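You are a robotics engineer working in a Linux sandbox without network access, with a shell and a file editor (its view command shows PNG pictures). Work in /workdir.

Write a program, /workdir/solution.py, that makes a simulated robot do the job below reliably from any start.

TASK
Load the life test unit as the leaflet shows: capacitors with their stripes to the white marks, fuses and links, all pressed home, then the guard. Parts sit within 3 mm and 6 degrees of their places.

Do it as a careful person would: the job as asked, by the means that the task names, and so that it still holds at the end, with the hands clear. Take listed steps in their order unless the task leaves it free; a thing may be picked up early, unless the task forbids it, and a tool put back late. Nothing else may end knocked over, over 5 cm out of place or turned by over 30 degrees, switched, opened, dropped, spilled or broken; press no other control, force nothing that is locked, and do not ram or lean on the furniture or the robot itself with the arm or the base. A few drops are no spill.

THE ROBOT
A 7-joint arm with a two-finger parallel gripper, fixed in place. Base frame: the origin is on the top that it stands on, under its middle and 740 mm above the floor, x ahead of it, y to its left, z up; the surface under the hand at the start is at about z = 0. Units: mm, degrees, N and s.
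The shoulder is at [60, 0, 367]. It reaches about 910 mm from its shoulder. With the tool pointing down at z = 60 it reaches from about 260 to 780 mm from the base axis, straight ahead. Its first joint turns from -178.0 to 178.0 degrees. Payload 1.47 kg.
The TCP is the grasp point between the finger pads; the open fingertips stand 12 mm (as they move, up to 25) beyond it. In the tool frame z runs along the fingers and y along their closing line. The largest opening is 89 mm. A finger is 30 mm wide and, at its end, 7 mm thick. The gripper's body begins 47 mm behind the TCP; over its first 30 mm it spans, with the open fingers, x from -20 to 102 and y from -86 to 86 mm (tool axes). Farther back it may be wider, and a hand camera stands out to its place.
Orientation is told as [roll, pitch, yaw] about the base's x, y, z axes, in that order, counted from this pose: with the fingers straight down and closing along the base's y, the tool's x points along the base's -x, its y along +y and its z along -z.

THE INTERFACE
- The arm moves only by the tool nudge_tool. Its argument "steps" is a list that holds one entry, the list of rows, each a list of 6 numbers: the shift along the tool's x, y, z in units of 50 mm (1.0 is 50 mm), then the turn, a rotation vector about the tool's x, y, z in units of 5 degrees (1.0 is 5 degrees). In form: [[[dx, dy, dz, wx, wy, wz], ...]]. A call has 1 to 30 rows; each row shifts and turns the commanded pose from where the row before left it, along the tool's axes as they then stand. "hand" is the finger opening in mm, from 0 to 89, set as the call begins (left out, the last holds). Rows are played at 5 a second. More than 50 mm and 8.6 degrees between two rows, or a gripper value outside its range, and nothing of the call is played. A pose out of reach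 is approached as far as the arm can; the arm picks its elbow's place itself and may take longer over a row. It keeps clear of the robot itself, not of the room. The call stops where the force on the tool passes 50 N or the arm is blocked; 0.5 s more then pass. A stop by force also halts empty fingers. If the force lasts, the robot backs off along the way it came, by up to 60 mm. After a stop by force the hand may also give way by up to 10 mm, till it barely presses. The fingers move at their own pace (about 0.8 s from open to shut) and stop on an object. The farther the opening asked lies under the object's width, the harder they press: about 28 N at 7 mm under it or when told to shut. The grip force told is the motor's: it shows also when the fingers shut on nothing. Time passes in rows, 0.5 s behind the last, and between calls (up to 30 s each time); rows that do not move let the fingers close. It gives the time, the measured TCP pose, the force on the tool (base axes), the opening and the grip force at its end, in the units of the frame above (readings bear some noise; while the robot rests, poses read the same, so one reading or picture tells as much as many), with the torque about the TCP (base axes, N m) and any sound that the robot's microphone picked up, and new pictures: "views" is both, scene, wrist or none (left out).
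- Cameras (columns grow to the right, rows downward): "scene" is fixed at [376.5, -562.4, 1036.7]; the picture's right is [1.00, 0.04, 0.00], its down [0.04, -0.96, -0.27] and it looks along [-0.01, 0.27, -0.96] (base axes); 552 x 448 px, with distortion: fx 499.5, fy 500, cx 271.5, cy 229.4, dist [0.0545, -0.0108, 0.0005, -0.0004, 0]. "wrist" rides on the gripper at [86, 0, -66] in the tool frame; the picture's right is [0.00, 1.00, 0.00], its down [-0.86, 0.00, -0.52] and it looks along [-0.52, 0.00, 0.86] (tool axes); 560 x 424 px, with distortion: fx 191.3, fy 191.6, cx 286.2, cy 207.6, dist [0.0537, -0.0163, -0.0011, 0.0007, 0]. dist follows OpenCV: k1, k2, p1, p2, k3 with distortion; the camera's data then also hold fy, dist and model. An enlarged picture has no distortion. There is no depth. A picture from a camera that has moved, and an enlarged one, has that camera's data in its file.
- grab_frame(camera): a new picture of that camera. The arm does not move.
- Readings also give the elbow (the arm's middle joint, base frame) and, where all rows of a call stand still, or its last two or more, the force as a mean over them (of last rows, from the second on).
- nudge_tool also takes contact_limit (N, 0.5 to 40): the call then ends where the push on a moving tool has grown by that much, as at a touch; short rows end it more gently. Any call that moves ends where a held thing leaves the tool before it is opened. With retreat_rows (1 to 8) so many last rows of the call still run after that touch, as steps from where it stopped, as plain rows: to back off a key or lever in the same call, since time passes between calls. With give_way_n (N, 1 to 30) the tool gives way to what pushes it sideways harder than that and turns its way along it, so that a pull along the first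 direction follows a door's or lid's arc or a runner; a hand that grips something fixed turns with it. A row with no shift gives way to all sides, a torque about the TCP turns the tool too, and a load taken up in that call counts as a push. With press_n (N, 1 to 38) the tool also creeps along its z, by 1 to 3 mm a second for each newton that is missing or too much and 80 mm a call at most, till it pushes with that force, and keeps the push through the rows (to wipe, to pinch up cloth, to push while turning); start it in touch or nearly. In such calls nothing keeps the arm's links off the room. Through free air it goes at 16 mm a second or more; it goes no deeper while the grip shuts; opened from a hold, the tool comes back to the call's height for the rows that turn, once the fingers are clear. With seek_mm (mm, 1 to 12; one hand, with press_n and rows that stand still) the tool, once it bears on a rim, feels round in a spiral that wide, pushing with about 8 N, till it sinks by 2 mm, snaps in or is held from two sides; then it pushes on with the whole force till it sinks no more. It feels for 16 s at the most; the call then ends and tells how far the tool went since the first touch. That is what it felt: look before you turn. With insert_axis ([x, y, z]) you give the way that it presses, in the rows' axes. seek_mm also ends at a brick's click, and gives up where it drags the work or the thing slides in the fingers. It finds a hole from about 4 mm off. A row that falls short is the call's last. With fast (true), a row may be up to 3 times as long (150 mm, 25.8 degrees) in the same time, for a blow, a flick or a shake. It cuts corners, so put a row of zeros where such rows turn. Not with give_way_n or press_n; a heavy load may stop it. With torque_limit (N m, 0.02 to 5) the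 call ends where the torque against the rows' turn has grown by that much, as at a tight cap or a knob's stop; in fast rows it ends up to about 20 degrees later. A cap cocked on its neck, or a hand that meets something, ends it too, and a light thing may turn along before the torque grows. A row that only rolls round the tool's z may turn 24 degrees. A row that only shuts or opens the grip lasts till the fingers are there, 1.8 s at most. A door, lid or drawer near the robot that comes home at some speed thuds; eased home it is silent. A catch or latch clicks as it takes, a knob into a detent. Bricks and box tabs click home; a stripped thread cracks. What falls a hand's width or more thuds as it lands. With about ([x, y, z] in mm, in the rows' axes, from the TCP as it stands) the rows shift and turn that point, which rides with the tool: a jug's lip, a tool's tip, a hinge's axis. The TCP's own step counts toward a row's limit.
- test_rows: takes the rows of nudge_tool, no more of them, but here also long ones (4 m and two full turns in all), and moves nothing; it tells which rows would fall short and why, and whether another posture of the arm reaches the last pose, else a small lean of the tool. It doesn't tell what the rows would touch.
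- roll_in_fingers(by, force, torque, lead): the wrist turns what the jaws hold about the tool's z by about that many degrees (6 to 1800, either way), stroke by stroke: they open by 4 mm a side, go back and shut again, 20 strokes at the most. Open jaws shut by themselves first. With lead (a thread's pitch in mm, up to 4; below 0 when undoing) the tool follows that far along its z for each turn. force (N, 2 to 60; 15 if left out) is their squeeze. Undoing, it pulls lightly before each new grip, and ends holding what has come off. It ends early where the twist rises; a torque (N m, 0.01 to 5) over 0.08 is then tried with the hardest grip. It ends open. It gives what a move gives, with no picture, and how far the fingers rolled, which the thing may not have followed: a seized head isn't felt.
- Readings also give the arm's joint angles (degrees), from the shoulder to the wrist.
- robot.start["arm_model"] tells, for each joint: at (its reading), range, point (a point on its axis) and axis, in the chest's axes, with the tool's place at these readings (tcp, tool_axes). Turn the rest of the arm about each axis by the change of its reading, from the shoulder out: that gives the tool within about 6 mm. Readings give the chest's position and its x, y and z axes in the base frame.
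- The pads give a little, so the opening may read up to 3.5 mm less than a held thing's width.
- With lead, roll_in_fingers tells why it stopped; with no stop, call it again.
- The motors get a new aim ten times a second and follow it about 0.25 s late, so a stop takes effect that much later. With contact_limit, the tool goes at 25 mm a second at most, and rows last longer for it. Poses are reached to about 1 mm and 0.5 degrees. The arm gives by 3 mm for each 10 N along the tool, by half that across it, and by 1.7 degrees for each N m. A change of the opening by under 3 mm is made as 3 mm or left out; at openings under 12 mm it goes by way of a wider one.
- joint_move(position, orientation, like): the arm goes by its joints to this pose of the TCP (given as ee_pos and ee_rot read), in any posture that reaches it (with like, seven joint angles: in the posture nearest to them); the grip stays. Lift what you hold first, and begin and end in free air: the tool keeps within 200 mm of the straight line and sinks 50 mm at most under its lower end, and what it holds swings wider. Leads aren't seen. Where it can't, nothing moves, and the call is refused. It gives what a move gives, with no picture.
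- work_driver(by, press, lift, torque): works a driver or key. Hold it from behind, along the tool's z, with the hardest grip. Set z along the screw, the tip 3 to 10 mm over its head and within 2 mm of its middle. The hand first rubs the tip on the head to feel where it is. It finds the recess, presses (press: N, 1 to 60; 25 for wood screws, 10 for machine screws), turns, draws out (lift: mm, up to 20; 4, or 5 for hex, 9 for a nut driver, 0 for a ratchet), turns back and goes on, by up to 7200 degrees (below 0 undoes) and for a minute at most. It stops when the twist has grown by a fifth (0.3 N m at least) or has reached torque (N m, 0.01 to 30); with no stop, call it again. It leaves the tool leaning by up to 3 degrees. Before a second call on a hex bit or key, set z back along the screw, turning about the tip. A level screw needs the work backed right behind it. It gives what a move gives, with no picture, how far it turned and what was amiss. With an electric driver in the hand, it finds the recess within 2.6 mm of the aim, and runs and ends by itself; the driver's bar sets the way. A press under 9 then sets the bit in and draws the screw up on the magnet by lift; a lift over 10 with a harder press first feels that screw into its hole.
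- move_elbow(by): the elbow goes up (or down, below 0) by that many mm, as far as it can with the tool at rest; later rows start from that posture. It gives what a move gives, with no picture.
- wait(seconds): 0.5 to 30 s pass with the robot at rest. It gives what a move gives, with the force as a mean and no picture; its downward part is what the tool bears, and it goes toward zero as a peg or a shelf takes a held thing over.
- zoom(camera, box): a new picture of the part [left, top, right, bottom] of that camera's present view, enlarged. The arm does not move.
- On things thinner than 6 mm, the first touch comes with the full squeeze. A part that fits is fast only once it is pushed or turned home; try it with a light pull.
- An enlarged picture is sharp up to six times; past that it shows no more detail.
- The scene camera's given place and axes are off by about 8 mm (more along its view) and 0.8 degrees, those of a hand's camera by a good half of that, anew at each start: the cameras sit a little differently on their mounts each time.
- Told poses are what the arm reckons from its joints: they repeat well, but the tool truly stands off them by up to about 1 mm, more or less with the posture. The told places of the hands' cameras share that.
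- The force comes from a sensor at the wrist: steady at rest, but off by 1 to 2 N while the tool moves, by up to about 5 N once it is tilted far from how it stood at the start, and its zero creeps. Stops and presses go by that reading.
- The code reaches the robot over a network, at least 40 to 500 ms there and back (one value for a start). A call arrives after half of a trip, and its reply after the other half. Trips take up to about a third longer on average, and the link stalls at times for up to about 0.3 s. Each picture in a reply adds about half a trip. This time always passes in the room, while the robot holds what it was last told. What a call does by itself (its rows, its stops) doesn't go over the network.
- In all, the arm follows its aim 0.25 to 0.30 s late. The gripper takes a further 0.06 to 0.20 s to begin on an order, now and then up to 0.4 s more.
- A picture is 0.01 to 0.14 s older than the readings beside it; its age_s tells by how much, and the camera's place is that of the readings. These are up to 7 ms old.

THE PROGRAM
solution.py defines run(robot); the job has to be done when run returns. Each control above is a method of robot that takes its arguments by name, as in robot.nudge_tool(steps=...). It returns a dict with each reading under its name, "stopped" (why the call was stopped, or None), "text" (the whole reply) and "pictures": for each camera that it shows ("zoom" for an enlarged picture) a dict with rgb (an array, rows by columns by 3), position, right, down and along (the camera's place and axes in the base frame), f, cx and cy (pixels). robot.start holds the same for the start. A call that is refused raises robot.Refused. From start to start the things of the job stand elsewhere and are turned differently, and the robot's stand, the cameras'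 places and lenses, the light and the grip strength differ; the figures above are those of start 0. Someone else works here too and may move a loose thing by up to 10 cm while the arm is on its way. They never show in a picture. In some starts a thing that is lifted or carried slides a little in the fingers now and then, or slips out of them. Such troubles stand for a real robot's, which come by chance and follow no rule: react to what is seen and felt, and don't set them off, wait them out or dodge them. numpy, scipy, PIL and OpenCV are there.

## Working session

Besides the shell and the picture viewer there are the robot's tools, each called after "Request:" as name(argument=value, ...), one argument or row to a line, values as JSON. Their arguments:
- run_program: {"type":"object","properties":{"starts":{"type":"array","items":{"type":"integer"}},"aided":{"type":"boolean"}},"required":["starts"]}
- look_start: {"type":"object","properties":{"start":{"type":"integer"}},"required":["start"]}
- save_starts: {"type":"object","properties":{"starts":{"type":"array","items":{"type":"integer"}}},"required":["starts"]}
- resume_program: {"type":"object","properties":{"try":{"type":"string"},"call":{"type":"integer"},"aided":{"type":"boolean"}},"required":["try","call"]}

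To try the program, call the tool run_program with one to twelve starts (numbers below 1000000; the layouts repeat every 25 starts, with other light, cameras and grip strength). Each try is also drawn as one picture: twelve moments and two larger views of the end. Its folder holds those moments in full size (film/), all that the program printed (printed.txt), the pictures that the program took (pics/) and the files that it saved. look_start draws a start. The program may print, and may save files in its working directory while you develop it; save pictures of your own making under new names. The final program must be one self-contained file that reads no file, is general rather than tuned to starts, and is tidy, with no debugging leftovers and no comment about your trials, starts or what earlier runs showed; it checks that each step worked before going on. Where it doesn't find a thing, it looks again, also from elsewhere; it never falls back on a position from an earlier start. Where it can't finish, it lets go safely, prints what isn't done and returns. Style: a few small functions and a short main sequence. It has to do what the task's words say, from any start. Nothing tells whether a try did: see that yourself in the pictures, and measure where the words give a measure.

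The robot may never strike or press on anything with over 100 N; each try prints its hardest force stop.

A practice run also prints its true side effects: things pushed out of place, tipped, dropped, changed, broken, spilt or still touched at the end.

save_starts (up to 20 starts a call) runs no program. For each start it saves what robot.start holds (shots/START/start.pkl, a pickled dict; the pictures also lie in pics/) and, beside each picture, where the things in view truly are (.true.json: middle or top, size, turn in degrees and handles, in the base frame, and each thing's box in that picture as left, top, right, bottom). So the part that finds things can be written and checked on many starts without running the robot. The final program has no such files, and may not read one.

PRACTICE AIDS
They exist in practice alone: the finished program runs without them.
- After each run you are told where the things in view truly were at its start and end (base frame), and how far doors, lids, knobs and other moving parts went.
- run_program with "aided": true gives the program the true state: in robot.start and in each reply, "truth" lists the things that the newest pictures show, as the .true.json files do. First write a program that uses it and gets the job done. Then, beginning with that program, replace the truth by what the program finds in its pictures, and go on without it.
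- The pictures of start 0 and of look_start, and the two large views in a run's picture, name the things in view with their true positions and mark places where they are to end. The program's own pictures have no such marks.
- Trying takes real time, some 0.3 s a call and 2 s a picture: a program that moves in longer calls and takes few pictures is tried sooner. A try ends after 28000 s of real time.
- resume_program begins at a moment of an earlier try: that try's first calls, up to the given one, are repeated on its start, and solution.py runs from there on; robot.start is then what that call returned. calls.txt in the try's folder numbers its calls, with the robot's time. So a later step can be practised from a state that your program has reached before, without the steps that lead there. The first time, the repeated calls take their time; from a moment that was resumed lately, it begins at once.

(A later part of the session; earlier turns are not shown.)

```bash
cd /workdir; cat src/f_fit.py src/g_plan.py
```

```text
# ---------------------------------------------------------------- fitting a part's pose to pictures

# Rows of skin: point, normal times area, material. Rows of edges: point, length along it, the two normals.
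Shape = namedtuple("Shape", "skin edges")
BODY, STRIPE, LID, PIN = range(4)


def edge_rows(a, b, first, second):
    count = int(norm(b - a) / 3.5) + 1
    return [np.r_[a + (b - a) * (i + 0.5) / count, (b - a) / count, first, second] for i in range(count)]


def convex_piece(corners, spacing):
    """Points spread over the hull of these corners, and the hull's edges."""
    hull = ConvexHull(corners)
    normals, (a, b, c) = hull.equations[:, :3], np.swapaxes(corners[hull.simplices], 0, 1)
    count = int(hull.area / spacing ** 2)
    face = np.searchsorted(np.cumsum(norm(np.cross(b - a, c - a)) / 2), (np.arange(count) + 0.5) * hull.area / count)
    u, v = np.sort(np.arange(1, count + 1)[:, None] * [0.7548777, 0.5698403] % 1, 1).T[..., None]
    skin = np.c_[a[face] * u + b[face] * (v - u) + c[face] * (1 - v), normals[face] * hull.area / count]
    edges = []
    for i, (triangle, neighbours) in enumerate(zip(hull.simplices, hull.neighbors)):
        for k, j in enumerate(neighbours):
            start, end = corners[np.delete(triangle, k)]
            if i < j and normals[i] @ normals[j] < 0.9999 and norm(end - start) > 1.9:
                edges += edge_rows(start, end, normals[i], normals[j])
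    return skin, np.array(edges).reshape(-1, 12)


def capacitor_markings(radius, top):
    """The borders of the stripe, of the bare lid and of the white tab on it."""
    rows = []
    for a, b in zip(circle(radius + 0.1, 1.5 - top, [-21, 21]), circle(radius + 0.1, top - 1.5, [-21, 21])):
        rows += edge_rows(a, b, a * [1, 1, 0] / radius, np.zeros(3))
    lid = circle(0.74 * radius, top + 0.1, np.arange(30, 331, 15))
    tab = np.array([(-4, 5.5 - radius), (-4, 1 - radius), (4, 1 - radius), (4, 5.5 - radius), (-4, 5.5 - radius)])
    for path in (lid, np.c_[tab, np.full(5, top + 0.4)]):
        for a, b in zip(path, path[1:]):
            rows += edge_rows(a, b, UP, np.zeros(3))
    return np.array(rows)


@cache
def shape_of(kind):
    half, bevel, signs = np.array(kind.size) / 2, kind.bevel, grid([-1, 1], [-1, 1], [-1, 1])
    low, tip = -half[2], -half[2] - kind.pin_length
    if kind.family == "capacitor":
        corners = [circle(half[0] - a, side * (half[2] - b)) for a, b in ((0, bevel), (bevel, 0)) for side in (-1, 1)]
        pins = [np.vstack([circle(0.9, z, np.arange(0, 360, 60)) for z in (low, tip)]) + [0, y, 0] for y in (-5, 5)]
    else:
        spokes = grid([0, 1], [0, 1], [0, 1])[1:]
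        corners = [sign * (half - bevel + bevel * spokes / norm(spokes)[:, None]) for sign in signs]
        pins = {"fuse": [grid([x - 4.1, x + 4.1], [-0.5, 0.5], [low, tip]) for x in (-8, 8)], "guard": [],
                "link": [np.vstack([circle(2, z, np.arange(0, 360, 45)) for z in (low, tip + 1)]) + [x, 0, 0]
                         for x in (-9.5, 9.5)]}[kind.family]
    pieces = [convex_piece(np.vstack(corners), np.sqrt(half[0] * half[2]) / 4)] + [convex_piece(pin, 3.2) for pin in pins]
    skin, edges = (np.vstack(rows) for rows in zip(*pieces))
    x, y, z = skin[:, :3].T
    material = np.where(z < low - 0.01, PIN, BODY)
    if kind.family == "capacitor":
        material[(z > half[2] - 0.01) & (np.hypot(x, y) < 0.74 * half[0])] = LID
        material[(y < 5 - half[0]) & (np.abs(x) < 0.34 * half[0]) & (z > low + bevel)] = STRIPE
        edges = np.vstack([edges, capacitor_markings(half[0], half[2])])
    return Shape(np.c_[skin, material], edges)


def unhidden(kind, points, eyes):
    """False for those points of the pins that lie behind the body."""
    half = np.array(kind.size) / 2
    under, above = -half[2] - points[:, 2], eyes[:, 2] - points[:, 2]
    crossing = points[:, :2] + (eyes - points)[:, :2] * (under / np.maximum(above, 1e-6))[:, None]
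    inside = norm(crossing) < half[0] if kind.family == "capacitor" else (np.abs(crossing) < half[:2]).all(1)
    return (under < 0.01) | ~inside


def carry(poses, points):
    """Carry each point by a pose of its own."""
    return np.einsum("nij,nj->ni", poses[:, :3, :3], points) + poses[:, :3, 3]


class Evidence:
    """What one view tells about a part of this kind: its colours and its edges."""

    def __init__(self, view, kind, place):
        self.view, self.kind, self.shape = copy(view), kind, shape_of(kind)
        self.scale = view.f / view.depth(place)
        smooth = blur(view.rgb, max(0.7, 0.2 * self.scale))
        red, blue, light = tints(smooth)
        self.body, white = shade(smooth, kind.colour), shade(smooth, "white")
        pin = shade(smooth, "gold" if kind is LINK else "metal")
        self.materials = np.dstack([2 * self.body - 1, 1.5 * white - self.body - 0.5, 0.3 - 1.3 * self.body,
                                    1.5 * pin - self.body - 0.3])
        if kind.family == "fuse":
            self.materials[..., BODY] = np.maximum(self.materials[..., BODY], ramp(light, 235, 248) - 1.05)
        self.tones = np.dstack([red, blue, 0.6 * np.log(light + 8)])
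        dx, dy = (cv2.Sobel(self.tones, -1, *order, scale=self.scale / 8) for order in ((1, 0), (0, 1)))
        xx, xy, yy = (dx * dx).sum(2), (dx * dy).sum(2), (dy * dy).sum(2)
        grain = np.dstack([xx - yy, 2 * xy]) / (xx + yy + 0.02)[..., None]
        self.grains = {width: blur(grain, width * self.scale) * np.hypot(1, 1.6 * width) for width in (1.2, 0.4)}

    def outline(self, poses):
        """The edges that show for each pose: its index, the points, their pixels and the edges' run in pixels."""
        edges, eyes = self.shape.edges, apply(inverse(poses), [self.view.pose[:3, 3]])[:, 0]
        first, second = (eyes @ n.T > (edges[:, :3] * n).sum(1) for n in (edges[:, 6:9], edges[:, 9:]))
        which, row = np.nonzero(first != second)
        keep = unhidden(self.kind, edges[row, :3], eyes[which])
        which, edges = which[keep], edges[row[keep]]
        pixels = self.view.project(carry(poses[which], edges[:, :3]))
        return which, edges[:, :3], pixels, self.view.project(carry(poses[which], edges[:, :3] + edges[:, 3:6])) - pixels

    def score(self, poses, width):
        skin, eyes = self.shape.skin, apply(inverse(poses), [self.view.pose[:3, 3]])[:, 0]
        areas = (eyes @ skin[:, 3:6].T - (skin[:, :3] * skin[:, 3:6]).sum(1)) / norm(eyes)[:, None]
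        which, row = np.nonzero(areas > 0)
        values = sample(self.materials, self.view.project(carry(poses[which], skin[row, :3])))
        values = values[np.arange(len(row)), skin[row, 6].astype(int)] * unhidden(self.kind, skin[row, :3], eyes[which])
        facing = areas[which, row] / norm(skin[:, 3:6])[row]
        region = np.bincount(which, values * areas[which, row] * np.where(values < 0, ramp(facing, 0, 0.45), 1), len(poses))
        which, _, pixels, run = self.outline(poses)
        double = np.c_[run[:, 1] ** 2 - run[:, 0] ** 2, -2 * run[:, 0] * run[:, 1]] / (norm(run) + 1e-6)[:, None]
        along = (sample(self.grains[width], pixels) * double).sum(1) / self.scale
        return region + 4 * np.bincount(which, along - 0.25 * norm(run) / self.scale, len(poses))

    def misses(self, T, reach):
        """For each edge point its place, image normal, the way (mm) to the edge found within reach, and weights."""
        _, points, pixels, run = self.outline(T[None])
        normals = run[:, ::-1] * [1, -1] / (norm(run) + 1e-6)[:, None]
        steps = np.arange(-reach - 0.2, reach + 0.21, 0.1)
        lines = pixels[:, None] + normals[:, None] * steps[:, None] * self.scale
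        tones = sum(sample(self.tones, lines + run[:, None] * s) for s in (-0.25, 0, 0.25)) / 3
        slope = norm(tones[:, 4:] - tones[:, :-4]) / 0.4
        crest = np.c_[np.zeros(len(slope), bool), (slope[:, 1:-1] >= slope[:, :-2]) & (slope[:, 1:-1] > slope[:, 2:])]
        best = (np.sqrt(slope[:, :-1]) * crest * np.exp(-0.5 * (steps[2:-3] / reach) ** 2)).argmax(1)
        a, b, c = (slope[np.arange(len(best)), np.maximum(best + k, 0)] for k in (-1, 0, 1))
        way = steps[2 + best] + 0.05 * (a - c) / np.minimum(a - 2 * b + c, -1e-6)
        lengths = norm(run) / self.scale * self.view.shows(pixels, 3)
        return points, normals, way, lengths, ramp(b, 0.04, 0.15) * (best > 0)


def climb(score, poses, spreads, width, brood=14):
    """Improve each pose by random steps of shrinking size; returns the poses and scores, best first."""
    for spread in spreads:
        steps = RANDOM.normal(size=(len(poses), brood, 6)) * spread * np.array([1, 1, 1, 4, 4, 4])
        steps[:, 0] = 0
        steps[:, 1::2] *= 0.4
        young = poses[:, None] @ twist(steps)
        scores = score(young.reshape(-1, 4, 4), width).reshape(len(poses), brood)
        poses = young[np.arange(len(poses)), scores.argmax(1)]
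    return poses[np.argsort(-scores.max(1))], np.sort(scores.max(1))[::-1]


def likenesses(kind):
    """The turns that leave a part's body looking nearly the same."""
    if kind.family == "capacitor":
        return (turn("y", [0, 180])[:, None] @ turn("z", np.arange(0, 360, 15))).reshape(-1, 4, 4)
    return turn("y", [0, 90, 180, 270])


def polish(evidences, T, prior=None):
    """Draw the pose onto the edges; also tells for each view the share of the outline that has an edge under it.

    Views may slide a little against each other, as the arm's told poses are not exact.
    `prior` maps poses to further residuals, each scaled so that 1 counts like an edge point 1 mm off.
    """
    probes, count = twist(np.vstack([np.zeros(6), 0.01 * np.eye(6)])), len(evidences)
    slides = np.zeros(2 * count)
    for reach in (1.8, 1.6, 1.2, 0.8, 0.8, 0.6, 0.6):
        rows, support = [], []
        for evidence, own in zip(evidences, np.eye(count)):
            points, normals, way, lengths, strength = evidence.misses(T, reach)
            moved = (evidence.view.project(apply(T @ probes, points)) * normals).sum(2) / evidence.scale
            weights = np.sqrt(lengths / 3 * strength / (1 + (way / reach * 3) ** 2))
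            rows.append(np.c_[100 * (moved[1:] - moved[0]).T, np.kron(own, normals), way] * weights[:, None])
            support.append((lengths * strength * (np.abs(way) < 0.4)).sum() / max(lengths.sum(), 60))
        if prior:
            extra = prior(T @ probes)
            rows.append(np.c_[100 * (extra[1:] - extra[0]).T, np.zeros((len(extra[0]), 2 * count)), -extra[0]])
        stiffness = np.r_[[0.1] * 3, [0.03] * 3, [0.8 if count > 1 else 100] * 2 * count]
        rows = np.vstack(rows + [np.c_[np.diag(stiffness), -stiffness * np.r_[np.zeros(6), slides]]])
        step = np.linalg.lstsq(rows[:, :-1], rows[:, -1], rcond=None)[0]
        T, slides = T @ twist(step[:6]), slides + step[6:]
        for evidence, slide in zip(evidences, step[6:].reshape(-1, 2)):
            evidence.view.centre = evidence.view.centre + slide * evidence.scale
    return T, np.array(support)


Fit = namedtuple("Fit", "pose support colour margin")


def colour_share(evidence, T):
    """How much of the body that faces the camera has the part's colour."""
    skin = evidence.shape.skin
    eye = apply(inverse(T), [evidence.view.pose[:3, 3]])
    areas = np.maximum(((eye - skin[:, :3]) * skin[:, 3:6]).sum(1), 0) * (skin[:, 6] == BODY)
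    return np.average(sample(evidence.body, evidence.view.project(apply(T, skin[:, :3]))), weights=areas)


def fit_part(views, kind, place, radius):
    """A part in any attitude, or the upright guard, near this place; `margin` is the lead over the reversed pose."""
    evidences = [Evidence(view, kind, place) for view in views]

    def score(poses, width):
        return sum(evidence.score(poses, width) for evidence in evidences) - 1e4 * (kind is GUARD) * (1 - poses[:, 2, 2] ** 2)

    offsets = grid(*[np.arange(-radius, radius + 1, 2.0)] * 2, np.arange(-20, 21, 2.0))
    mass = sum(sample(blur(e.body, 7 * e.scale), e.view.project(place + offsets)) for e in evidences)
    middle = place + offsets[(mass / len(views) - 0.15 * (norm(offsets) / radius) ** 2).argmax()]
    poses = pose(Rotation.random(1200, RANDOM).as_matrix(), middle + 2.5 * RANDOM.normal(size=(1200, 3)))
    poses, _ = climb(score, poses[np.argsort(-score(poses, 1.2))[:30]], np.geomspace(3.5, 1.2, 9), 1.2)
    for count, width, spreads in ((8, 1.2, np.geomspace(1.5, 0.5, 7)), (4, 0.4, np.geomspace(0.8, 0.25, 7))):
        twins = poses[:count, None] @ likenesses(kind)
        scores = score(twins.reshape(-1, 4, 4), width).reshape(count, 2, -1)
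        twins = twins.reshape(count, 2, -1, 4, 4)[np.arange(count)[:, None], [0, 1], scores.argmax(2)]
        poses, scores = climb(score, twins.reshape(-1, 4, 4), spreads, width)
    reverse = scores[poses[:, :3, 2] @ poses[0, :3, 2] < 0.5]
    T, support = polish(evidences, poses[0])
    return Fit(T, support, np.array([colour_share(e, T) for e in evidences]), scores[0] - reverse.max(initial=-999))


def refit(view, kind, T, prior, spread):
    """Follow a known part in one view. It is taken to be about where it was, unless another pose fits clearly better.

    `prior(poses, trust)` gives residuals that hold what one view can't tell.
    """
    evidence = Evidence(view, kind, T[:3, 3])

    def score(poses, width):
        return evidence.score(poses, width) - 25 * (prior(poses, 0.2) ** 2).sum(1)

    stayed, (support,) = polish([evidence], T, lambda poses: prior(poses, 1))
    if support < 0.85:
        poses, _ = climb(score, np.repeat(T[None], 12, 0), np.geomspace(spread, 0.6, 10), 1.2)
        poses, _ = climb(score, poses[:4], np.geomspace(0.6, 0.2, 5), 0.4)
        moved, (better,) = polish([evidence], poses[0], lambda poses: prior(poses, 0.2))
        if better > support + 0.1:
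            stayed, support = moved, better
    return Fit(stayed, support, colour_share(evidence, stayed), 0)


# ---------------------------------------------------------------- choosing grips

Grips = namedtuple("Grips", "pose width cost firm")
Goals = namedtuple("Goals", "pose cost most_lean")
Move = namedtuple("Move", "grip width opening firm way_in goal way_out postures cost")
HOVER, LEAD_IN, PECKS = 45.0, 5.5, 40


@cache
def square_grips(kind):
    """Tool poses in the part's frame, with the width held and a cost that grows as the pads' hold shrinks."""
    width, depth, height = kind.size
    if kind.family == "capacitor":
        sides = [(turn("z", a), width, (2.5, height / 2 - 1), 0) for a in range(0, 360, 15)]
    else:
        sides = ([(turn("z", a), depth, (width / 2 - 1, height / 2 - 1), 0) for a in (0, 180)]
                 + [(turn("z", a), width, (depth / 2 - 1, height / 2 - 1), 2 * (kind is GUARD)) for a in (90, 270)]
                 + [(shift(z=-kind.pin_length / 2) @ turn("x", a), height + kind.pin_length, (10, 1.5), 5) for a in (90, 270)])
    step = 15 if kind.family == "capacitor" else 7.5
    lean, aside, reach = grid(np.arange(0, 360, step), np.arange(-20, 21, 4), np.arange(-10, 15, step / 4)).T
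    poses, widths, costs = [], [], []
    for side, held, patch, extra in sides:
        tools = turn("y", lean) @ pose(DOWN) @ shift(aside, 0, reach - fingertip(held))
        face = grid(np.linspace(-0.85, 0.85, 7) * patch[0], [0], np.linspace(-0.92, 0.92, 13) * patch[1])
        x, _, z = np.moveaxis(apply(inverse(tools), face), -1, 0)
        on = (np.abs(x) < 15) & (z < fingertip(held) - 0.5) & (z > -5)
        count = np.maximum(on.sum(1), 1)
        spread = np.sqrt(12 * sum((v * v * on).sum(1) / count - ((v * on).sum(1) / count) ** 2 for v in (x, z)) + 1e-6)
        good = (spread > 8) & (on.mean(1) > 0.17)
        if kind is GUARD:
            good &= gap_of(hand_spheres(held), side @ tools, part_solids(kind, np.eye(4))[1:]) > 2.5
        poses.append(side @ tools[good])
        widths.append(np.full(good.sum(), held))
        costs.append((extra + 2 * (1 - on.mean(1)) ** 2 + 3 * ramp(spread, 17, 8) + np.abs(aside) / 25)[good])
    return Grips(*map(np.concatenate, (poses, widths, costs)), True)


def levelling(kind, T):
    """The turn about a leaning capacitor's axis that brings its x axis uppermost."""
    return np.degrees(np.arctan2(T[2, 1], T[2, 0])) if kind.family == "capacitor" and abs(T[2, 2]) < 0.98 else 0


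def firm_grips(part):
    grips = square_grips(part.kind)
    return grips._replace(pose=turn("z", levelling(part.kind, part.pose)) @ grips.pose)


def pinches(part):
    """Grips on any two spots that face each other: good enough to carry the part, as it lies, out of a tight place."""
    shape = shape_of(part.kind)
    points = np.vstack([shape.skin[:, :3], shape.edges[:, :3]])
    on_pin = points[:, 2] < -part.kind.size[2] / 2 - 0.1
    yaw, lean, roll = grid(np.arange(0, 360, 10), np.arange(-45, 46, 15), [-15, 0, 15]).T
    tools = inverse(pose(part.pose[:3, :3])) @ turn("z", yaw) @ turn("y", lean) @ turn("x", roll) @ pose(DOWN)
    x, y, z = np.moveaxis(apply(inverse(tools), points).astype(np.float32), -1, 0)
    poses, widths, costs = [], [], []
    for aside, reach in grid(np.arange(-28, 29, 4), np.arange(-11, 11, 2.5)):
        inset = np.minimum(15 - np.abs(x - aside), reach - z)
        outer, spots, good = [], [], True
        for side in (y, -y):
            outer.append(np.where(inset > -1, side, -99).max(1))
            near = np.exp(np.where(inset > 2, 2 * (side - outer[-1][:, None]), -60))
            good &= near.max(1) > 0.1
            spots.append(near @ np.c_[points, on_pin] / near.sum(1, keepdims=True))
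        width, line = outer[0] + outer[1], (spots[0] - spots[1])[:, :3]
        skew = np.degrees(np.arccos(np.clip((line * tools[:, :3, 1]).sum(1) / (norm(line) + 1e-6), -1, 1)))
        good &= (skew < 27) & (width > 6)
        poses.append((tools @ shift(aside, (outer[0] - outer[1]) / 2, reach - fingertip(np.maximum(width, 0))))[good])
        widths.append(width[good].round())
        costs.append((3 + skew / 12 + norm((spots[0] + spots[1])[:, :3]) / 16 + 1.5 * (spots[0] + spots[1])[:, 3])[good])
    return Grips(*map(np.concatenate, (poses, widths, costs)), False)


def lean_of(tools):
    return np.degrees(np.arccos(np.clip(-tools[..., 2, 2], -1, 1)))


def strain(tools):
    """A rough cost of tool poses for the arm, from the lean and from where the wrist must be."""
    wrist = apply(tools, [(0, 0, -260)])[..., 0, :] - [60, 0, 367]
    return ((lean_of(tools) / 55) ** 2 + 4 * ramp(norm(wrist), 560, 760)
            + 4 * ramp(norm(wrist[..., :2]), 300, 120) + 100 * (norm(wrist) > 800))


def hand_gaps(tools, widths, slack, solids, sweep=True):
    """The gap round the hand at each pose; its body has to keep 5 mm more than the fingers."""
    gaps = np.zeros(len(tools))
    for width in np.unique(widths):
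        fingers = finger_spheres(width + slack, width if sweep else None)
        gaps[widths == width] = gap_of(np.vstack([fingers, PALM + [0, 0, 0, 5]]), tools[widths == width], solids)
    return gaps


def ways_back(tools, widths, slack, solids):
    """For each pose the better way to back off, upwards between the fingers or along the tool, and its gap."""
    along, across = -tools[:, :3, 2], tools[:, :3, 1]
    upwards = UP - across * across[:, 2:]
    ways = np.stack([upwards / norm(upwards)[:, None], along])
    gaps = np.array([np.min([hand_gaps(pose(p=way * far) @ tools, widths, slack, solids, False) - 0.05 * far
                             for far in (7, 16, 28, HOVER)], 0) for way in ways])
    best = (gaps[1] > gaps[0] + 2) & (gaps[0] < 3)
    return ways[best.astype(int), np.arange(len(tools))], gaps[best.astype(int), np.arange(len(tools))]


def plan_move(hand, grips, start, goals, floor, solids, misses):
    """The best way found to take a part from its pose to one of the goals with one grip, or None.

    Grips like those that have missed before count as worse.
    """
    arm, (goals, goal_costs, most_lean) = hand.arm, goals
    picks = start @ grips.pose
    tips, tilts = apply(grips.pose, grid([-16, 16], [0], [24.5])), np.unique(goals[:, 2].round(3), axis=0).T
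    above_board = (tips @ tilts[:3] + tilts[3]).min(1) > floor[-1].pose[2, 3] + floor[-1].half[2] + 0.5
    upright = -grips.pose[:, :3, 2] @ tilts[:3] > np.cos(np.radians(most_lean + 0.5))
    usable = np.flatnonzero((above_board & upright).any(1) & (lean_of(picks) < 70) & (np.abs(picks[:, 2, 1]) < 0.6)
                            & ((tips @ start[2, :3]).min(1) + start[2, 3] > -1.5))
    usable = usable[hand_gaps(picks[usable], grips.width[usable], 5, floor) > 0.9]
    for slack in (10, 5):
        gaps = hand_gaps(picks[usable], grips.width[usable], slack, solids)
        free = usable[gaps > 0.5]
        costs = grips.cost[free] + strain(picks[free]) + 2 * ramp(gaps[gaps > 0.5], 4, 0) + 2 * np.abs(picks[free, 2, 1])
        costs += 4 * ramp(hand_gaps(picks[free], grips.width[free], slack, STAND), 16, 5)
        for miss in misses:
            far, angle = apart(miss, picks[free])
            costs += 2.5 * ramp(far / 15 + angle / 30, 1.8, 0)
        keep = np.argsort(costs + RANDOM.random(len(costs)))[:60000 // len(goals)]
        free, costs = free[keep], costs[keep]
        puts = goals[None] @ grips.pose[free, None]
        totals = costs[:, None] + goal_costs + strain(puts) + 100 * (lean_of(puts) > most_lean + 0.5)
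        order = np.argsort((totals + RANDOM.random(totals.shape)).ravel())[:(totals < 100).sum()]
        for batch in np.array_split(order, len(order) // 400 + 1)[:12]:
            i, j = np.unravel_index(batch, totals.shape)
            gaps = hand_gaps(puts[i, j], grips.width[free[i]], 6, floor + solids)
            total = totals[i, j] + 2 * ramp(gaps, 4, 0) + 4 * ramp(hand_gaps(puts[i, j], grips.width[free[i]], 6, STAND), 16, 5)
            best = np.flatnonzero(gaps > 1)[:40]
            i, j, total = free[i[best]], j[best], total[best]
            if not len(best):
                continue
            ends = [picks[i], goals[j] @ grips.pose[i]]
            (way_in, gap_in), (way_out, gap_out) = (ways_back(tools, grips.width[i], room, floor + solids)
                                                    for tools, room in zip(ends, (slack, 6)))
            postures, q = [], hand.joints
            for tools, way in zip(ends, (way_in, way_out)):
                q, cost = arm.postures(tools, floor + solids, q)
                q, arrived = arm.solve(pose(p=way * HOVER) @ tools, q, 12)
                total = total + cost / 2 + np.where(arrived, 0, np.inf)
                postures.append(q)
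            total[np.minimum(gap_in, gap_out) < 0] = np.inf
            k = total.argmin()
            if np.isfinite(total[k]):
                width = grips.width[i[k]]
                return Move(grips.pose[i[k]], width, width + slack, grips.firm, way_in[k], goals[j[k]], way_out[k],
                            [q[k] for q in postures], total[k] + (slack < 10))
    return None
```

```bash
cd /workdir; cat src/h_bench.py src/j_job.py
```

```text
# ---------------------------------------------------------------- what is where

class Part:
    def __init__(self, kind, T):
        self.kind, self.pose = kind, T

    @property
    def place(self):
        return self.pose[:3, 3]


class Bench:
    """The robot's picture of the bench, and the looks that keep it true."""

    def __init__(self, hand, eye):
        self.hand, self.eye = hand, eye
        self.unit = self.kit = self.leaflet = None
        self.level = 0.0
        self.parts, self.filled, self.views, self.rejected = [], [], [], []

    def floor(self):
        return [block(self.kit, 0, 0, 4000, 4000, -200, 0)] + kit_solids(self.kit)[:1]

    def fitted_solids(self):
        return [part_solids(socket.kind, seat(self.unit, socket))[0] for socket in self.filled]

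    def obstacles(self, *left_out):
        return (kit_solids(self.kit)[1:] + unit_solids(self.unit) + self.fitted_solids() + leaflet_solids(self.leaflet) + STAND
                + [solid for part in self.parts if part not in left_out for solid in part_solids(part.kind, part.pose)])

    def solids(self, *left_out):
        return self.floor() + self.obstacles(*left_out)

    def glance(self):
        """Rough places of the unit, the board and the leaflet from the scene camera."""
        view = self.eye.scene()
        score, unit = search_unit(view, flat(*view.at_height(view.centre, 0)[:2], 0), 450)
        if score < 0.3:
            raise Setback("the unit is not in the scene picture")
        self.unit, self.kit = unit, search_kit([view], unit)[1]
        self.leaflet = search_leaflet([view], self.kit)[1] @ shift(y=-25)

    def calibrate(self):
        views, seen = [], []

        def fresh(tools):
            return -np.minimum(np.min([apart(T, tools)[1] for T in seen], 0), 75) / 25 if seen else 0

        for sights in [[sight(0, 0)]] + [[sight(28, bearing + d) for d in (-25, 0, 25)] for bearing in range(0, 360, 90)]:
            with suppress(Setback):
                views.append(self.eye.look(apply(self.unit, [(0, -10, 35)])[0], 215, sights, [240, 280], self.solids(), fresh))
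                seen.append(self.hand.pose)
        self.eye.mount, self.unit, self.eye.gains = calibrate(views, self.unit)
        self.level = np.clip(self.unit[2, 3], -1.5, 1.5)

    def find_unit(self):
        """Look at the unit anew; tells how far it has shifted."""
        before = self.unit
        landmarks = [mark for socket in SOCKETS for mark in socket_landmarks(socket)[socket in self.filled:]]
        for _ in range(3):
            view = self.eye.look(apply(self.unit, [(0, -10, 35)])[0], 240, sights_round(0, 12), [250, 300], self.solids())
            score, rough = search_unit(view, self.unit, 110, np.arange(-30, 31, 5))
            far, angle = apart(self.unit, rough)
            note("find_unit", score, far, angle)
            if far > 2 or angle > 1.2:
                self.unit = rough
            if score > 0.3 and far < 25:
                self.unit = align([view], self.unit, landmarks, (3, 1.5), 1)
                return apart(before, self.unit)[0]
        raise Setback("the unit is not where it was")

    def survey(self, leans=(0, 15, 30), aside=0):
        """Picture the whole board and the table round it."""
        self.views, self.rejected = [], []
        for x, y in [(-280, -85), (-280, 150), (0, 150), (0, -85), (280, -85), (280, 150)]:
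            with suppress(Setback):
                point = apply(self.kit, [(x + aside, y, 15)])[0]
                self.views.append(self.eye.look(point, 380, sights_round(*leans), [330, 400], self.solids()))
        if len(self.views) < 3:
            raise Setback("the board can't be looked over")
        guess = flat(*self.kit[:2, 3], heading(self.kit), self.level)
        self.kit = align(self.views, search_kit(self.views, guess, 110, np.arange(-12, 13, 3))[1], holder_landmarks(), (5, 2.5))
        self.leaflet = search_leaflet(self.views, self.kit)[1]

    def measure(self, kind, place, radius=16):
        """Look at a part from several sides till its pose is sure."""
        views, used = [], []

        def fresh(tools):
            sights = place - (tools @ self.eye.on_tool)[:, :3, 3]
            return 25 * np.maximum(sights / norm(sights)[:, None] @ np.transpose(used) - 0.72, 0).max(1) if used else 0

        while len(views) < 5:
            views.append(self.eye.look(place, 50 + 2 * radius, sights_round(0, 15, 32, 45), [190, 240], self.solids(), fresh))
            used.append((place - views[-1].pose[:3, 3]) / norm(place - views[-1].pose[:3, 3]))
            if len(views) < 2:
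                continue
            fit = fit_part(views, kind, place, radius)
            lowest = apply(fit.pose, shape_of(kind).skin[:, :3])[:, 2].min()
            good = (fit.support > 0.7) & (fit.colour.max() > 0.35) & (lowest > (45 if kind is GUARD else -4.5))
            note("measure", kind, fit, views)
            if good.sum() >= 2 and kind is GUARD:
                rests = self.level + GUARD_DROP + np.array([0, BOARD_TOP, PCB_TOP])
                z = next((rest for rest in rests if abs(rest - fit.pose[2, 3]) < 4), fit.pose[2, 3])
                return flat(*fit.pose[:2, 3], heading(fit.pose), z)
            if good.sum() >= 2 and (fit.margin > 230 or len(views) > 3):
                return fit.pose
            if not good.any() and (len(views) > 2 or fit.colour.max() < 0.2 or lowest < -7):
                break
        raise Setback(f"no {name_of(kind)} is there")

    def remeasure(self, part):
        self.parts.remove(part)
        part.pose = self.measure(part.kind, part.place)
        self.parts.append(part)

    def loose(self, kind):
        return [part for part in self.parts if part.kind is kind]

    def lacking(self, kind):
        """How many parts of this kind are neither fitted nor known."""
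        wanted = 1 if kind is GUARD else sum(socket.kind is kind and socket not in self.filled for socket in SOCKETS)
        return wanted - len(self.loose(kind))

    def spots(self, kind, on_unit=False):
        """The places in the last survey that look like a part of this kind, likeliest first."""
        if on_unit and kind is GUARD:
            return guard_seats(self.unit)[:1, :3, 3]
        fixed = unit_solids(self.unit)[7:12] if on_unit else unit_solids(self.unit)[:7] + kit_solids(self.kit)[1:] * (kind is LINK)
        others = fixed + self.fitted_solids() + leaflet_solids(self.leaflet) + STAND
        others += [part_solids(part.kind, part.pose)[0] for part in self.parts if part.kind is not kind]
        places = spot_parts(self.views, kind, self.kit, 72 if kind is GUARD else 50 if on_unit else 19, others)
        return places[distance(unit_solids(self.unit)[0], places) < 25] if on_unit else places

    def find(self, kind, on_unit=False):
        """Measure the likeliest places till no part of this kind is lacking."""
        if self.lacking(kind) <= 0:
            return
        for place in self.spots(kind, on_unit)[:self.lacking(kind) + len(self.loose(kind)) + 3]:
            taken = [part.place for part in self.parts if part.kind is not GUARD] + [p for k, p in self.rejected if k is kind]
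            if self.lacking(kind) <= 0 or any(norm((place - p)[:2]) < 14 for p in taken):
                continue
            self.rejected.append((kind, place))
            with suppress(Setback):
                T = self.measure(kind, place)
                known = [part.place for part in self.parts] + [solid.pose[:3, 3] for solid in self.fitted_solids()]
                if all(norm(T[:3, 3] - p) > 8 for p in known):
                    self.parts.append(Part(kind, T))

    def take_stock(self):
        """Look the bench over, forget the parts that have left their places and find all that are lacking."""
        for leans, aside in [((0, 15, 30), 0), ((15, 30), 70), ((30, 40), -70)]:
            self.survey(leans, aside)
            for kind in KINDS:
                places = self.spots(kind)[:12, :2] if self.loose(kind) else []
                self.parts = [part for part in self.parts if part.kind is not kind or (norm(places - part.place[:2]) < 11).any()]
            for on_unit in (False, True):
                for kind in KINDS:
                    self.find(kind, on_unit)
            note("stock", [(name_of(kind), self.lacking(kind)) for kind in KINDS if self.lacking(kind)])
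            if not any(self.lacking(kind) > 0 for kind in KINDS):
                return


# ---------------------------------------------------------------- deciding the next move

def free_of(kind, goals, solids, gap):
    """Those goals at which the part keeps this gap from the solids."""
    points = np.vstack([apply(solid.pose, grid(*[np.linspace(-1, 1, 5)] * 3) * solid.half) for solid in part_solids(kind, np.eye(4))])
    return goals[clearance(apply(goals, points), np.zeros(len(points)), solids) > gap]


def socket_goals(unit, socket):
    """A capacitor goes to its seat in the grip; a fuse or link, either way round, only with the ends of its pins."""
    home = seat(unit, socket)
    if socket.kind.family == "capacitor":
        return Goals(home[None], np.zeros(1), 16)
    return Goals(home @ shift(z=socket.kind.pin_length - LEAD_IN) @ turn("z", [0, 180]), np.zeros(2), 60)


def ring_goals(bench, part):
    """Upright on a free ring, where the hand can then take the capacitor from above."""
    solids = bench.obstacles(part)
    rings = np.array([bench.kit @ shift(x, y, RING_TOP + part.kind.size[2] / 2) for x, y, _ in RINGS])
    rings = free_of(part.kind, rings, solids[len(RINGS):], 4)
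    tools = rings @ shift(z=part.kind.size[2] / 2) @ pose(DOWN)
    costs = bench.hand.arm.postures(tools, solids, bench.hand.joints)[1] / 2 + strain(tools) if len(rings) else np.zeros(0)
    rings, costs = rings[np.isfinite(costs)], costs[np.isfinite(costs)]
    return Goals((rings[:, None] @ turn("z", np.arange(0, 360, 30))).reshape(-1, 4, 4), np.repeat(costs, 12), 60)


def free_places(bench, part):
    """Poses on the board, with their costs, in which the hand can take the lying part at a slant from its top end."""
    kind, solids = part.kind, bench.obstacles(part)
    x, y, yaw = grid(np.arange(-315, 316, 30), np.arange(-130, 131, 26), np.arange(0, 360, 30)).T
    places = bench.kit @ flat(x, y, yaw, BOARD_TOP + kind.size[1] / 2)
    places = free_of(kind, places @ turn("x", 90), solids, 16)
    tools = [places @ turn("x", -45) @ turn("z", 90) @ pose(DOWN) @ shift(z=-22) @ turn("z", roll) for roll in (0, 180)]
    gaps = [hand_gaps(shift(z=8) @ tool, np.full(len(tool), kind.size[0]), 14, solids, False) for tool in tools]
    far = norm(places[:, :3, 3] - part.place)
    costs = strain(tools[0]) + 4 * ramp(gaps[0], 8, 0) + 4 * ramp(gaps[1], 8, 0) + far / 400 + 3 * (far < 45)
    best = np.argsort(costs + 0.5 * RANDOM.random(len(costs)))[:24]
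    return places[best], costs[best]


def on_board(bench, kind, poses):
    lowest = apply(poses, shape_of(kind).edges[:, :3])[..., 2].min(-1)
    return shift(z=bench.kit[2, 3] + BOARD_TOP - lowest) @ poses


def lying_goals(bench, part):
    """Lying on a free place with any side up; a part that stands on its head may also be tipped past its balance there."""
    kind, (places, costs) = part.kind, free_places(bench, part)
    rolls = turn("z", np.arange(0, 360, 15) - levelling(kind, part.pose) if kind.family == "capacitor" else [0, 180])
    if part.pose[2, 2] < -0.8:
        places, costs = np.concatenate([places, places @ turn("x", 35)]), np.r_[costs, costs + 2]
    return Goals(on_board(bench, kind, (places[:, None] @ rolls).reshape(-1, 4, 4)), np.repeat(costs, len(rolls)), 60)


def shifted_goals(bench, part):
    """On a free place, but with the same side up as now."""
    places, costs = free_places(bench, part)
    bearings = [np.degrees(np.arctan2(T[..., 1, 2], T[..., 0, 2])) for T in (places, part.pose)]
    poses = flat(places[:, 0, 3], places[:, 1, 3], bearings[0] - bearings[1]) @ pose(part.pose[:3, :3])
    return Goals(on_board(bench, part.kind, poses), costs, 60)


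def guard_rest_goals(bench, guard):
    x, y, yaw = grid(np.arange(-280, 281, 35), np.arange(-110, 111, 22), np.arange(0, 360, 90)).T
    places = bench.kit @ flat(x, y, yaw, BOARD_TOP + GUARD_DROP)
    places = free_of(GUARD, places[norm(places[:, :3, 3] - guard.place) > 90], bench.obstacles(guard), 8)
    return Goals(places, norm(places[:, :3, 3] - guard.place) / 200, 25)


def cheapest(worker, parts, goals_for, grips_for=firm_grips):
    """The part with the cheapest move to its goals, and that move; None if there is none."""
    bench, moves = worker.bench, []
    for part in parts:
        goals = goals_for(bench, part)
        if len(goals.pose):
            moves.append((part, plan_move(worker.hand, grips_for(part), part.pose, goals, bench.floor(), bench.obstacles(part), worker.misses)))
    return min(((part, move) for part, move in moves if move), key=lambda pair: pair[1].cost, default=None)


def clearing_move(worker, parts):
    """A move that takes one of these parts to a free place."""
    if parts and parts[0].kind is GUARD:
        return cheapest(worker, parts, guard_rest_goals)
    choice = cheapest(worker, parts, lying_goals)
    if choice and choice[1].cost < 11:
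        return choice
    pinch = cheapest(worker, parts, shifted_goals, pinches)
    return min(filter(None, (choice, pinch)), key=lambda pair: pair[1].cost, default=None)


def neighbours(bench, parts):
    """The other loose things close to these parts, nearest first."""
    def gap(other):
        return min(distance(solid, part.place) for solid in part_solids(other.kind, other.pose) for part in parts if part is not other)

    return sorted((other for other in bench.parts if parts != [other] and gap(other) < 70), key=gap)


def blockers(bench, socket):
    """The loose parts that lie in or over this socket."""
    body = part_solids(socket.kind, seat(bench.unit, socket))[0]
    shaft = Solid(shift(z=20) @ body.pose, body.half + [0, 0, 20], body.round)
    return [part for part in bench.parts if distance(shaft, apply(part.pose, shape_of(part.kind).skin[:, :3])).min() < 3]


def next_move(worker, socket, detours):
    """The part to move next, its move, and whether that ends in the socket.

    A roundabout way is taken only where the straighter ones are hard, and less readily after each detour.
    """
    bench = worker.bench
    parts = blockers(bench, socket)[:1] or bench.loose(socket.kind)
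    if not parts:
        raise Setback(f"no {name_of(socket.kind)} is to be found")
    ways = [(2, clearing_move, parts)] + [(4, clearing_move, [other]) for other in neighbours(bench, parts)]
    if parts[0].kind is socket.kind:
        by_ring = [(1, cheapest, parts, ring_goals)] if socket.kind.family == "capacitor" else []
        ways = [(0, cheapest, parts, lambda *_: socket_goals(bench.unit, socket))] + by_ring + ways
    best, least = None, np.inf
    for rank, plan, *arguments in ways:
        surcharge = 2 * rank * (1 + detours)
        choice = least > 9 + surcharge and plan(worker, *arguments)
        if choice and choice[1].cost + surcharge < least:
            best, least = (*choice, rank == 0), choice[1].cost + surcharge
    if not best:
        raise Setback(f"there is no way to take the {name_of(parts[0].kind)}")
    return best


# ---------------------------------------------------------------- the job

def stands_in(part, home, most_high):
    """Whether the part stands in its socket, a capacitor with its stripe to the mark, at most so high over its seat."""
    off = untwist(inverse(home @ turn("z", [0] if part.kind.family == "capacitor" else [0, 180])) @ part.pose)
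    return bool(((norm(off[:, :2]) < 3) & (off[:, 2] < most_high) & (np.abs(off[:, 5]) < 7) & (norm(off[:, 3:5]) < 9)).any())


def advance(worker, socket, detours):
    """Make the next move towards filling this socket; returns the part if it now stands in there."""
    bench = worker.bench
    part, move, last = next_move(worker, socket, detours)
    note("MOVE", socket, part.kind, part.place, last, move.firm, move.cost, lean_of(part.pose @ move.grip), lean_of(move.goal @ move.grip), (move.goal @ move.grip)[2, 0], move.goal, move.width, move.opening)
    try:
        if last:
            before = bench.unit
            if bench.find_unit() > 4:
                raise Setback("the unit has been moved")
            worker.plug(part, move._replace(goal=bench.unit @ inverse(before) @ move.goal), socket)
            return part
        worker.set_down(part, move)
    except Moved:
        pass
    bench.remeasure(part)
    return None


def fill(worker, socket):
    """Bring a part into this socket, by way of a ring or a free place where needed, and press it home."""
    bench = worker.bench
    part = next((part for part in bench.loose(socket.kind) if stands_in(part, seat(bench.unit, socket), 10)), None)
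    for detours in range(10):
        part = part or advance(worker, socket, detours)
        for _ in range(2 if part else 0):
            if worker.press(part, socket) and stands_in(part, seat(bench.unit, socket), 3.5):
                bench.parts.remove(part)
                bench.filled.append(socket)
                return
            bench.find_unit()
            bench.remeasure(part)
            if not stands_in(part, seat(bench.unit, socket), 10):
                break
        part = None
    raise Setback(f"the {name_of(socket.kind)} would not go home")


def cover(worker):
    bench = worker.bench
    if not bench.loose(GUARD):
        raise Setback("the guard is not to be found")
    guard = bench.loose(GUARD)[0]
    bench.remeasure(guard)
    bench.find_unit()
    goals = guard_seats(bench.unit)
    if np.less(apart(goals, guard.pose), [[2.5], [3]]).all(0).any():
        return
    choice = cheapest(worker, [guard], lambda *_: Goals(goals, np.zeros(2), 25))
    if not choice:
        raise Setback("there is no way to take the guard")
    worker.cover(*choice)


def set_up(worker):
    hand, bench = worker.hand, worker.bench
    hand.line(shift(z=max(0, 380 - hand.pose[2, 3])) @ hand.pose, 40)
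    bench.glance()
    bench.calibrate()
    bench.take_stock()


def look_elsewhere(worker):
    """Swing the arm to another place, so that the scene camera sees what it has hidden."""
    target = turn("z", RANDOM.uniform(-70, 70)) @ pose(DOWN, (400, 0, 420))
    worker.hand.travel(target, [block(np.eye(4), 0, 0, 4000, 4000, -200, 300)])


def recover(worker):
    worker.back_off()
    with suppress(Setback):
        worker.bench.find_unit()
    worker.bench.take_stock()


def persist(worker, step, *arguments, tries=12):
    """Try a step till it works, looking everything over after each setback."""
    for _ in range(tries):
        try:
            step(worker, *arguments)
            return True
        except Setback as setback:
            print("Setback:", setback)
            note("SETBACK", setback)
        try:
            (look_elsewhere if step is set_up else recover)(worker)
        except Setback as setback:
            note("SETBACK in recovery", setback)
    return False


def run(robot):
    hand = Hand(robot)
    worker = Worker(Bench(hand, Eye(hand)))
    done = (persist(worker, set_up) and all(persist(worker, fill, socket) for socket in SOCKETS)
            and persist(worker, cover))
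    with suppress(Setback):
        hand.line(shift(z=80) @ hand.pose, contact_limit=10)
    undone = [name_of(socket.kind) for socket in SOCKETS if socket not in worker.bench.filled] + ["guard"]
    print("The unit is loaded and its guard is on." if done else "Not fitted: " + ", ".join(undone))
```

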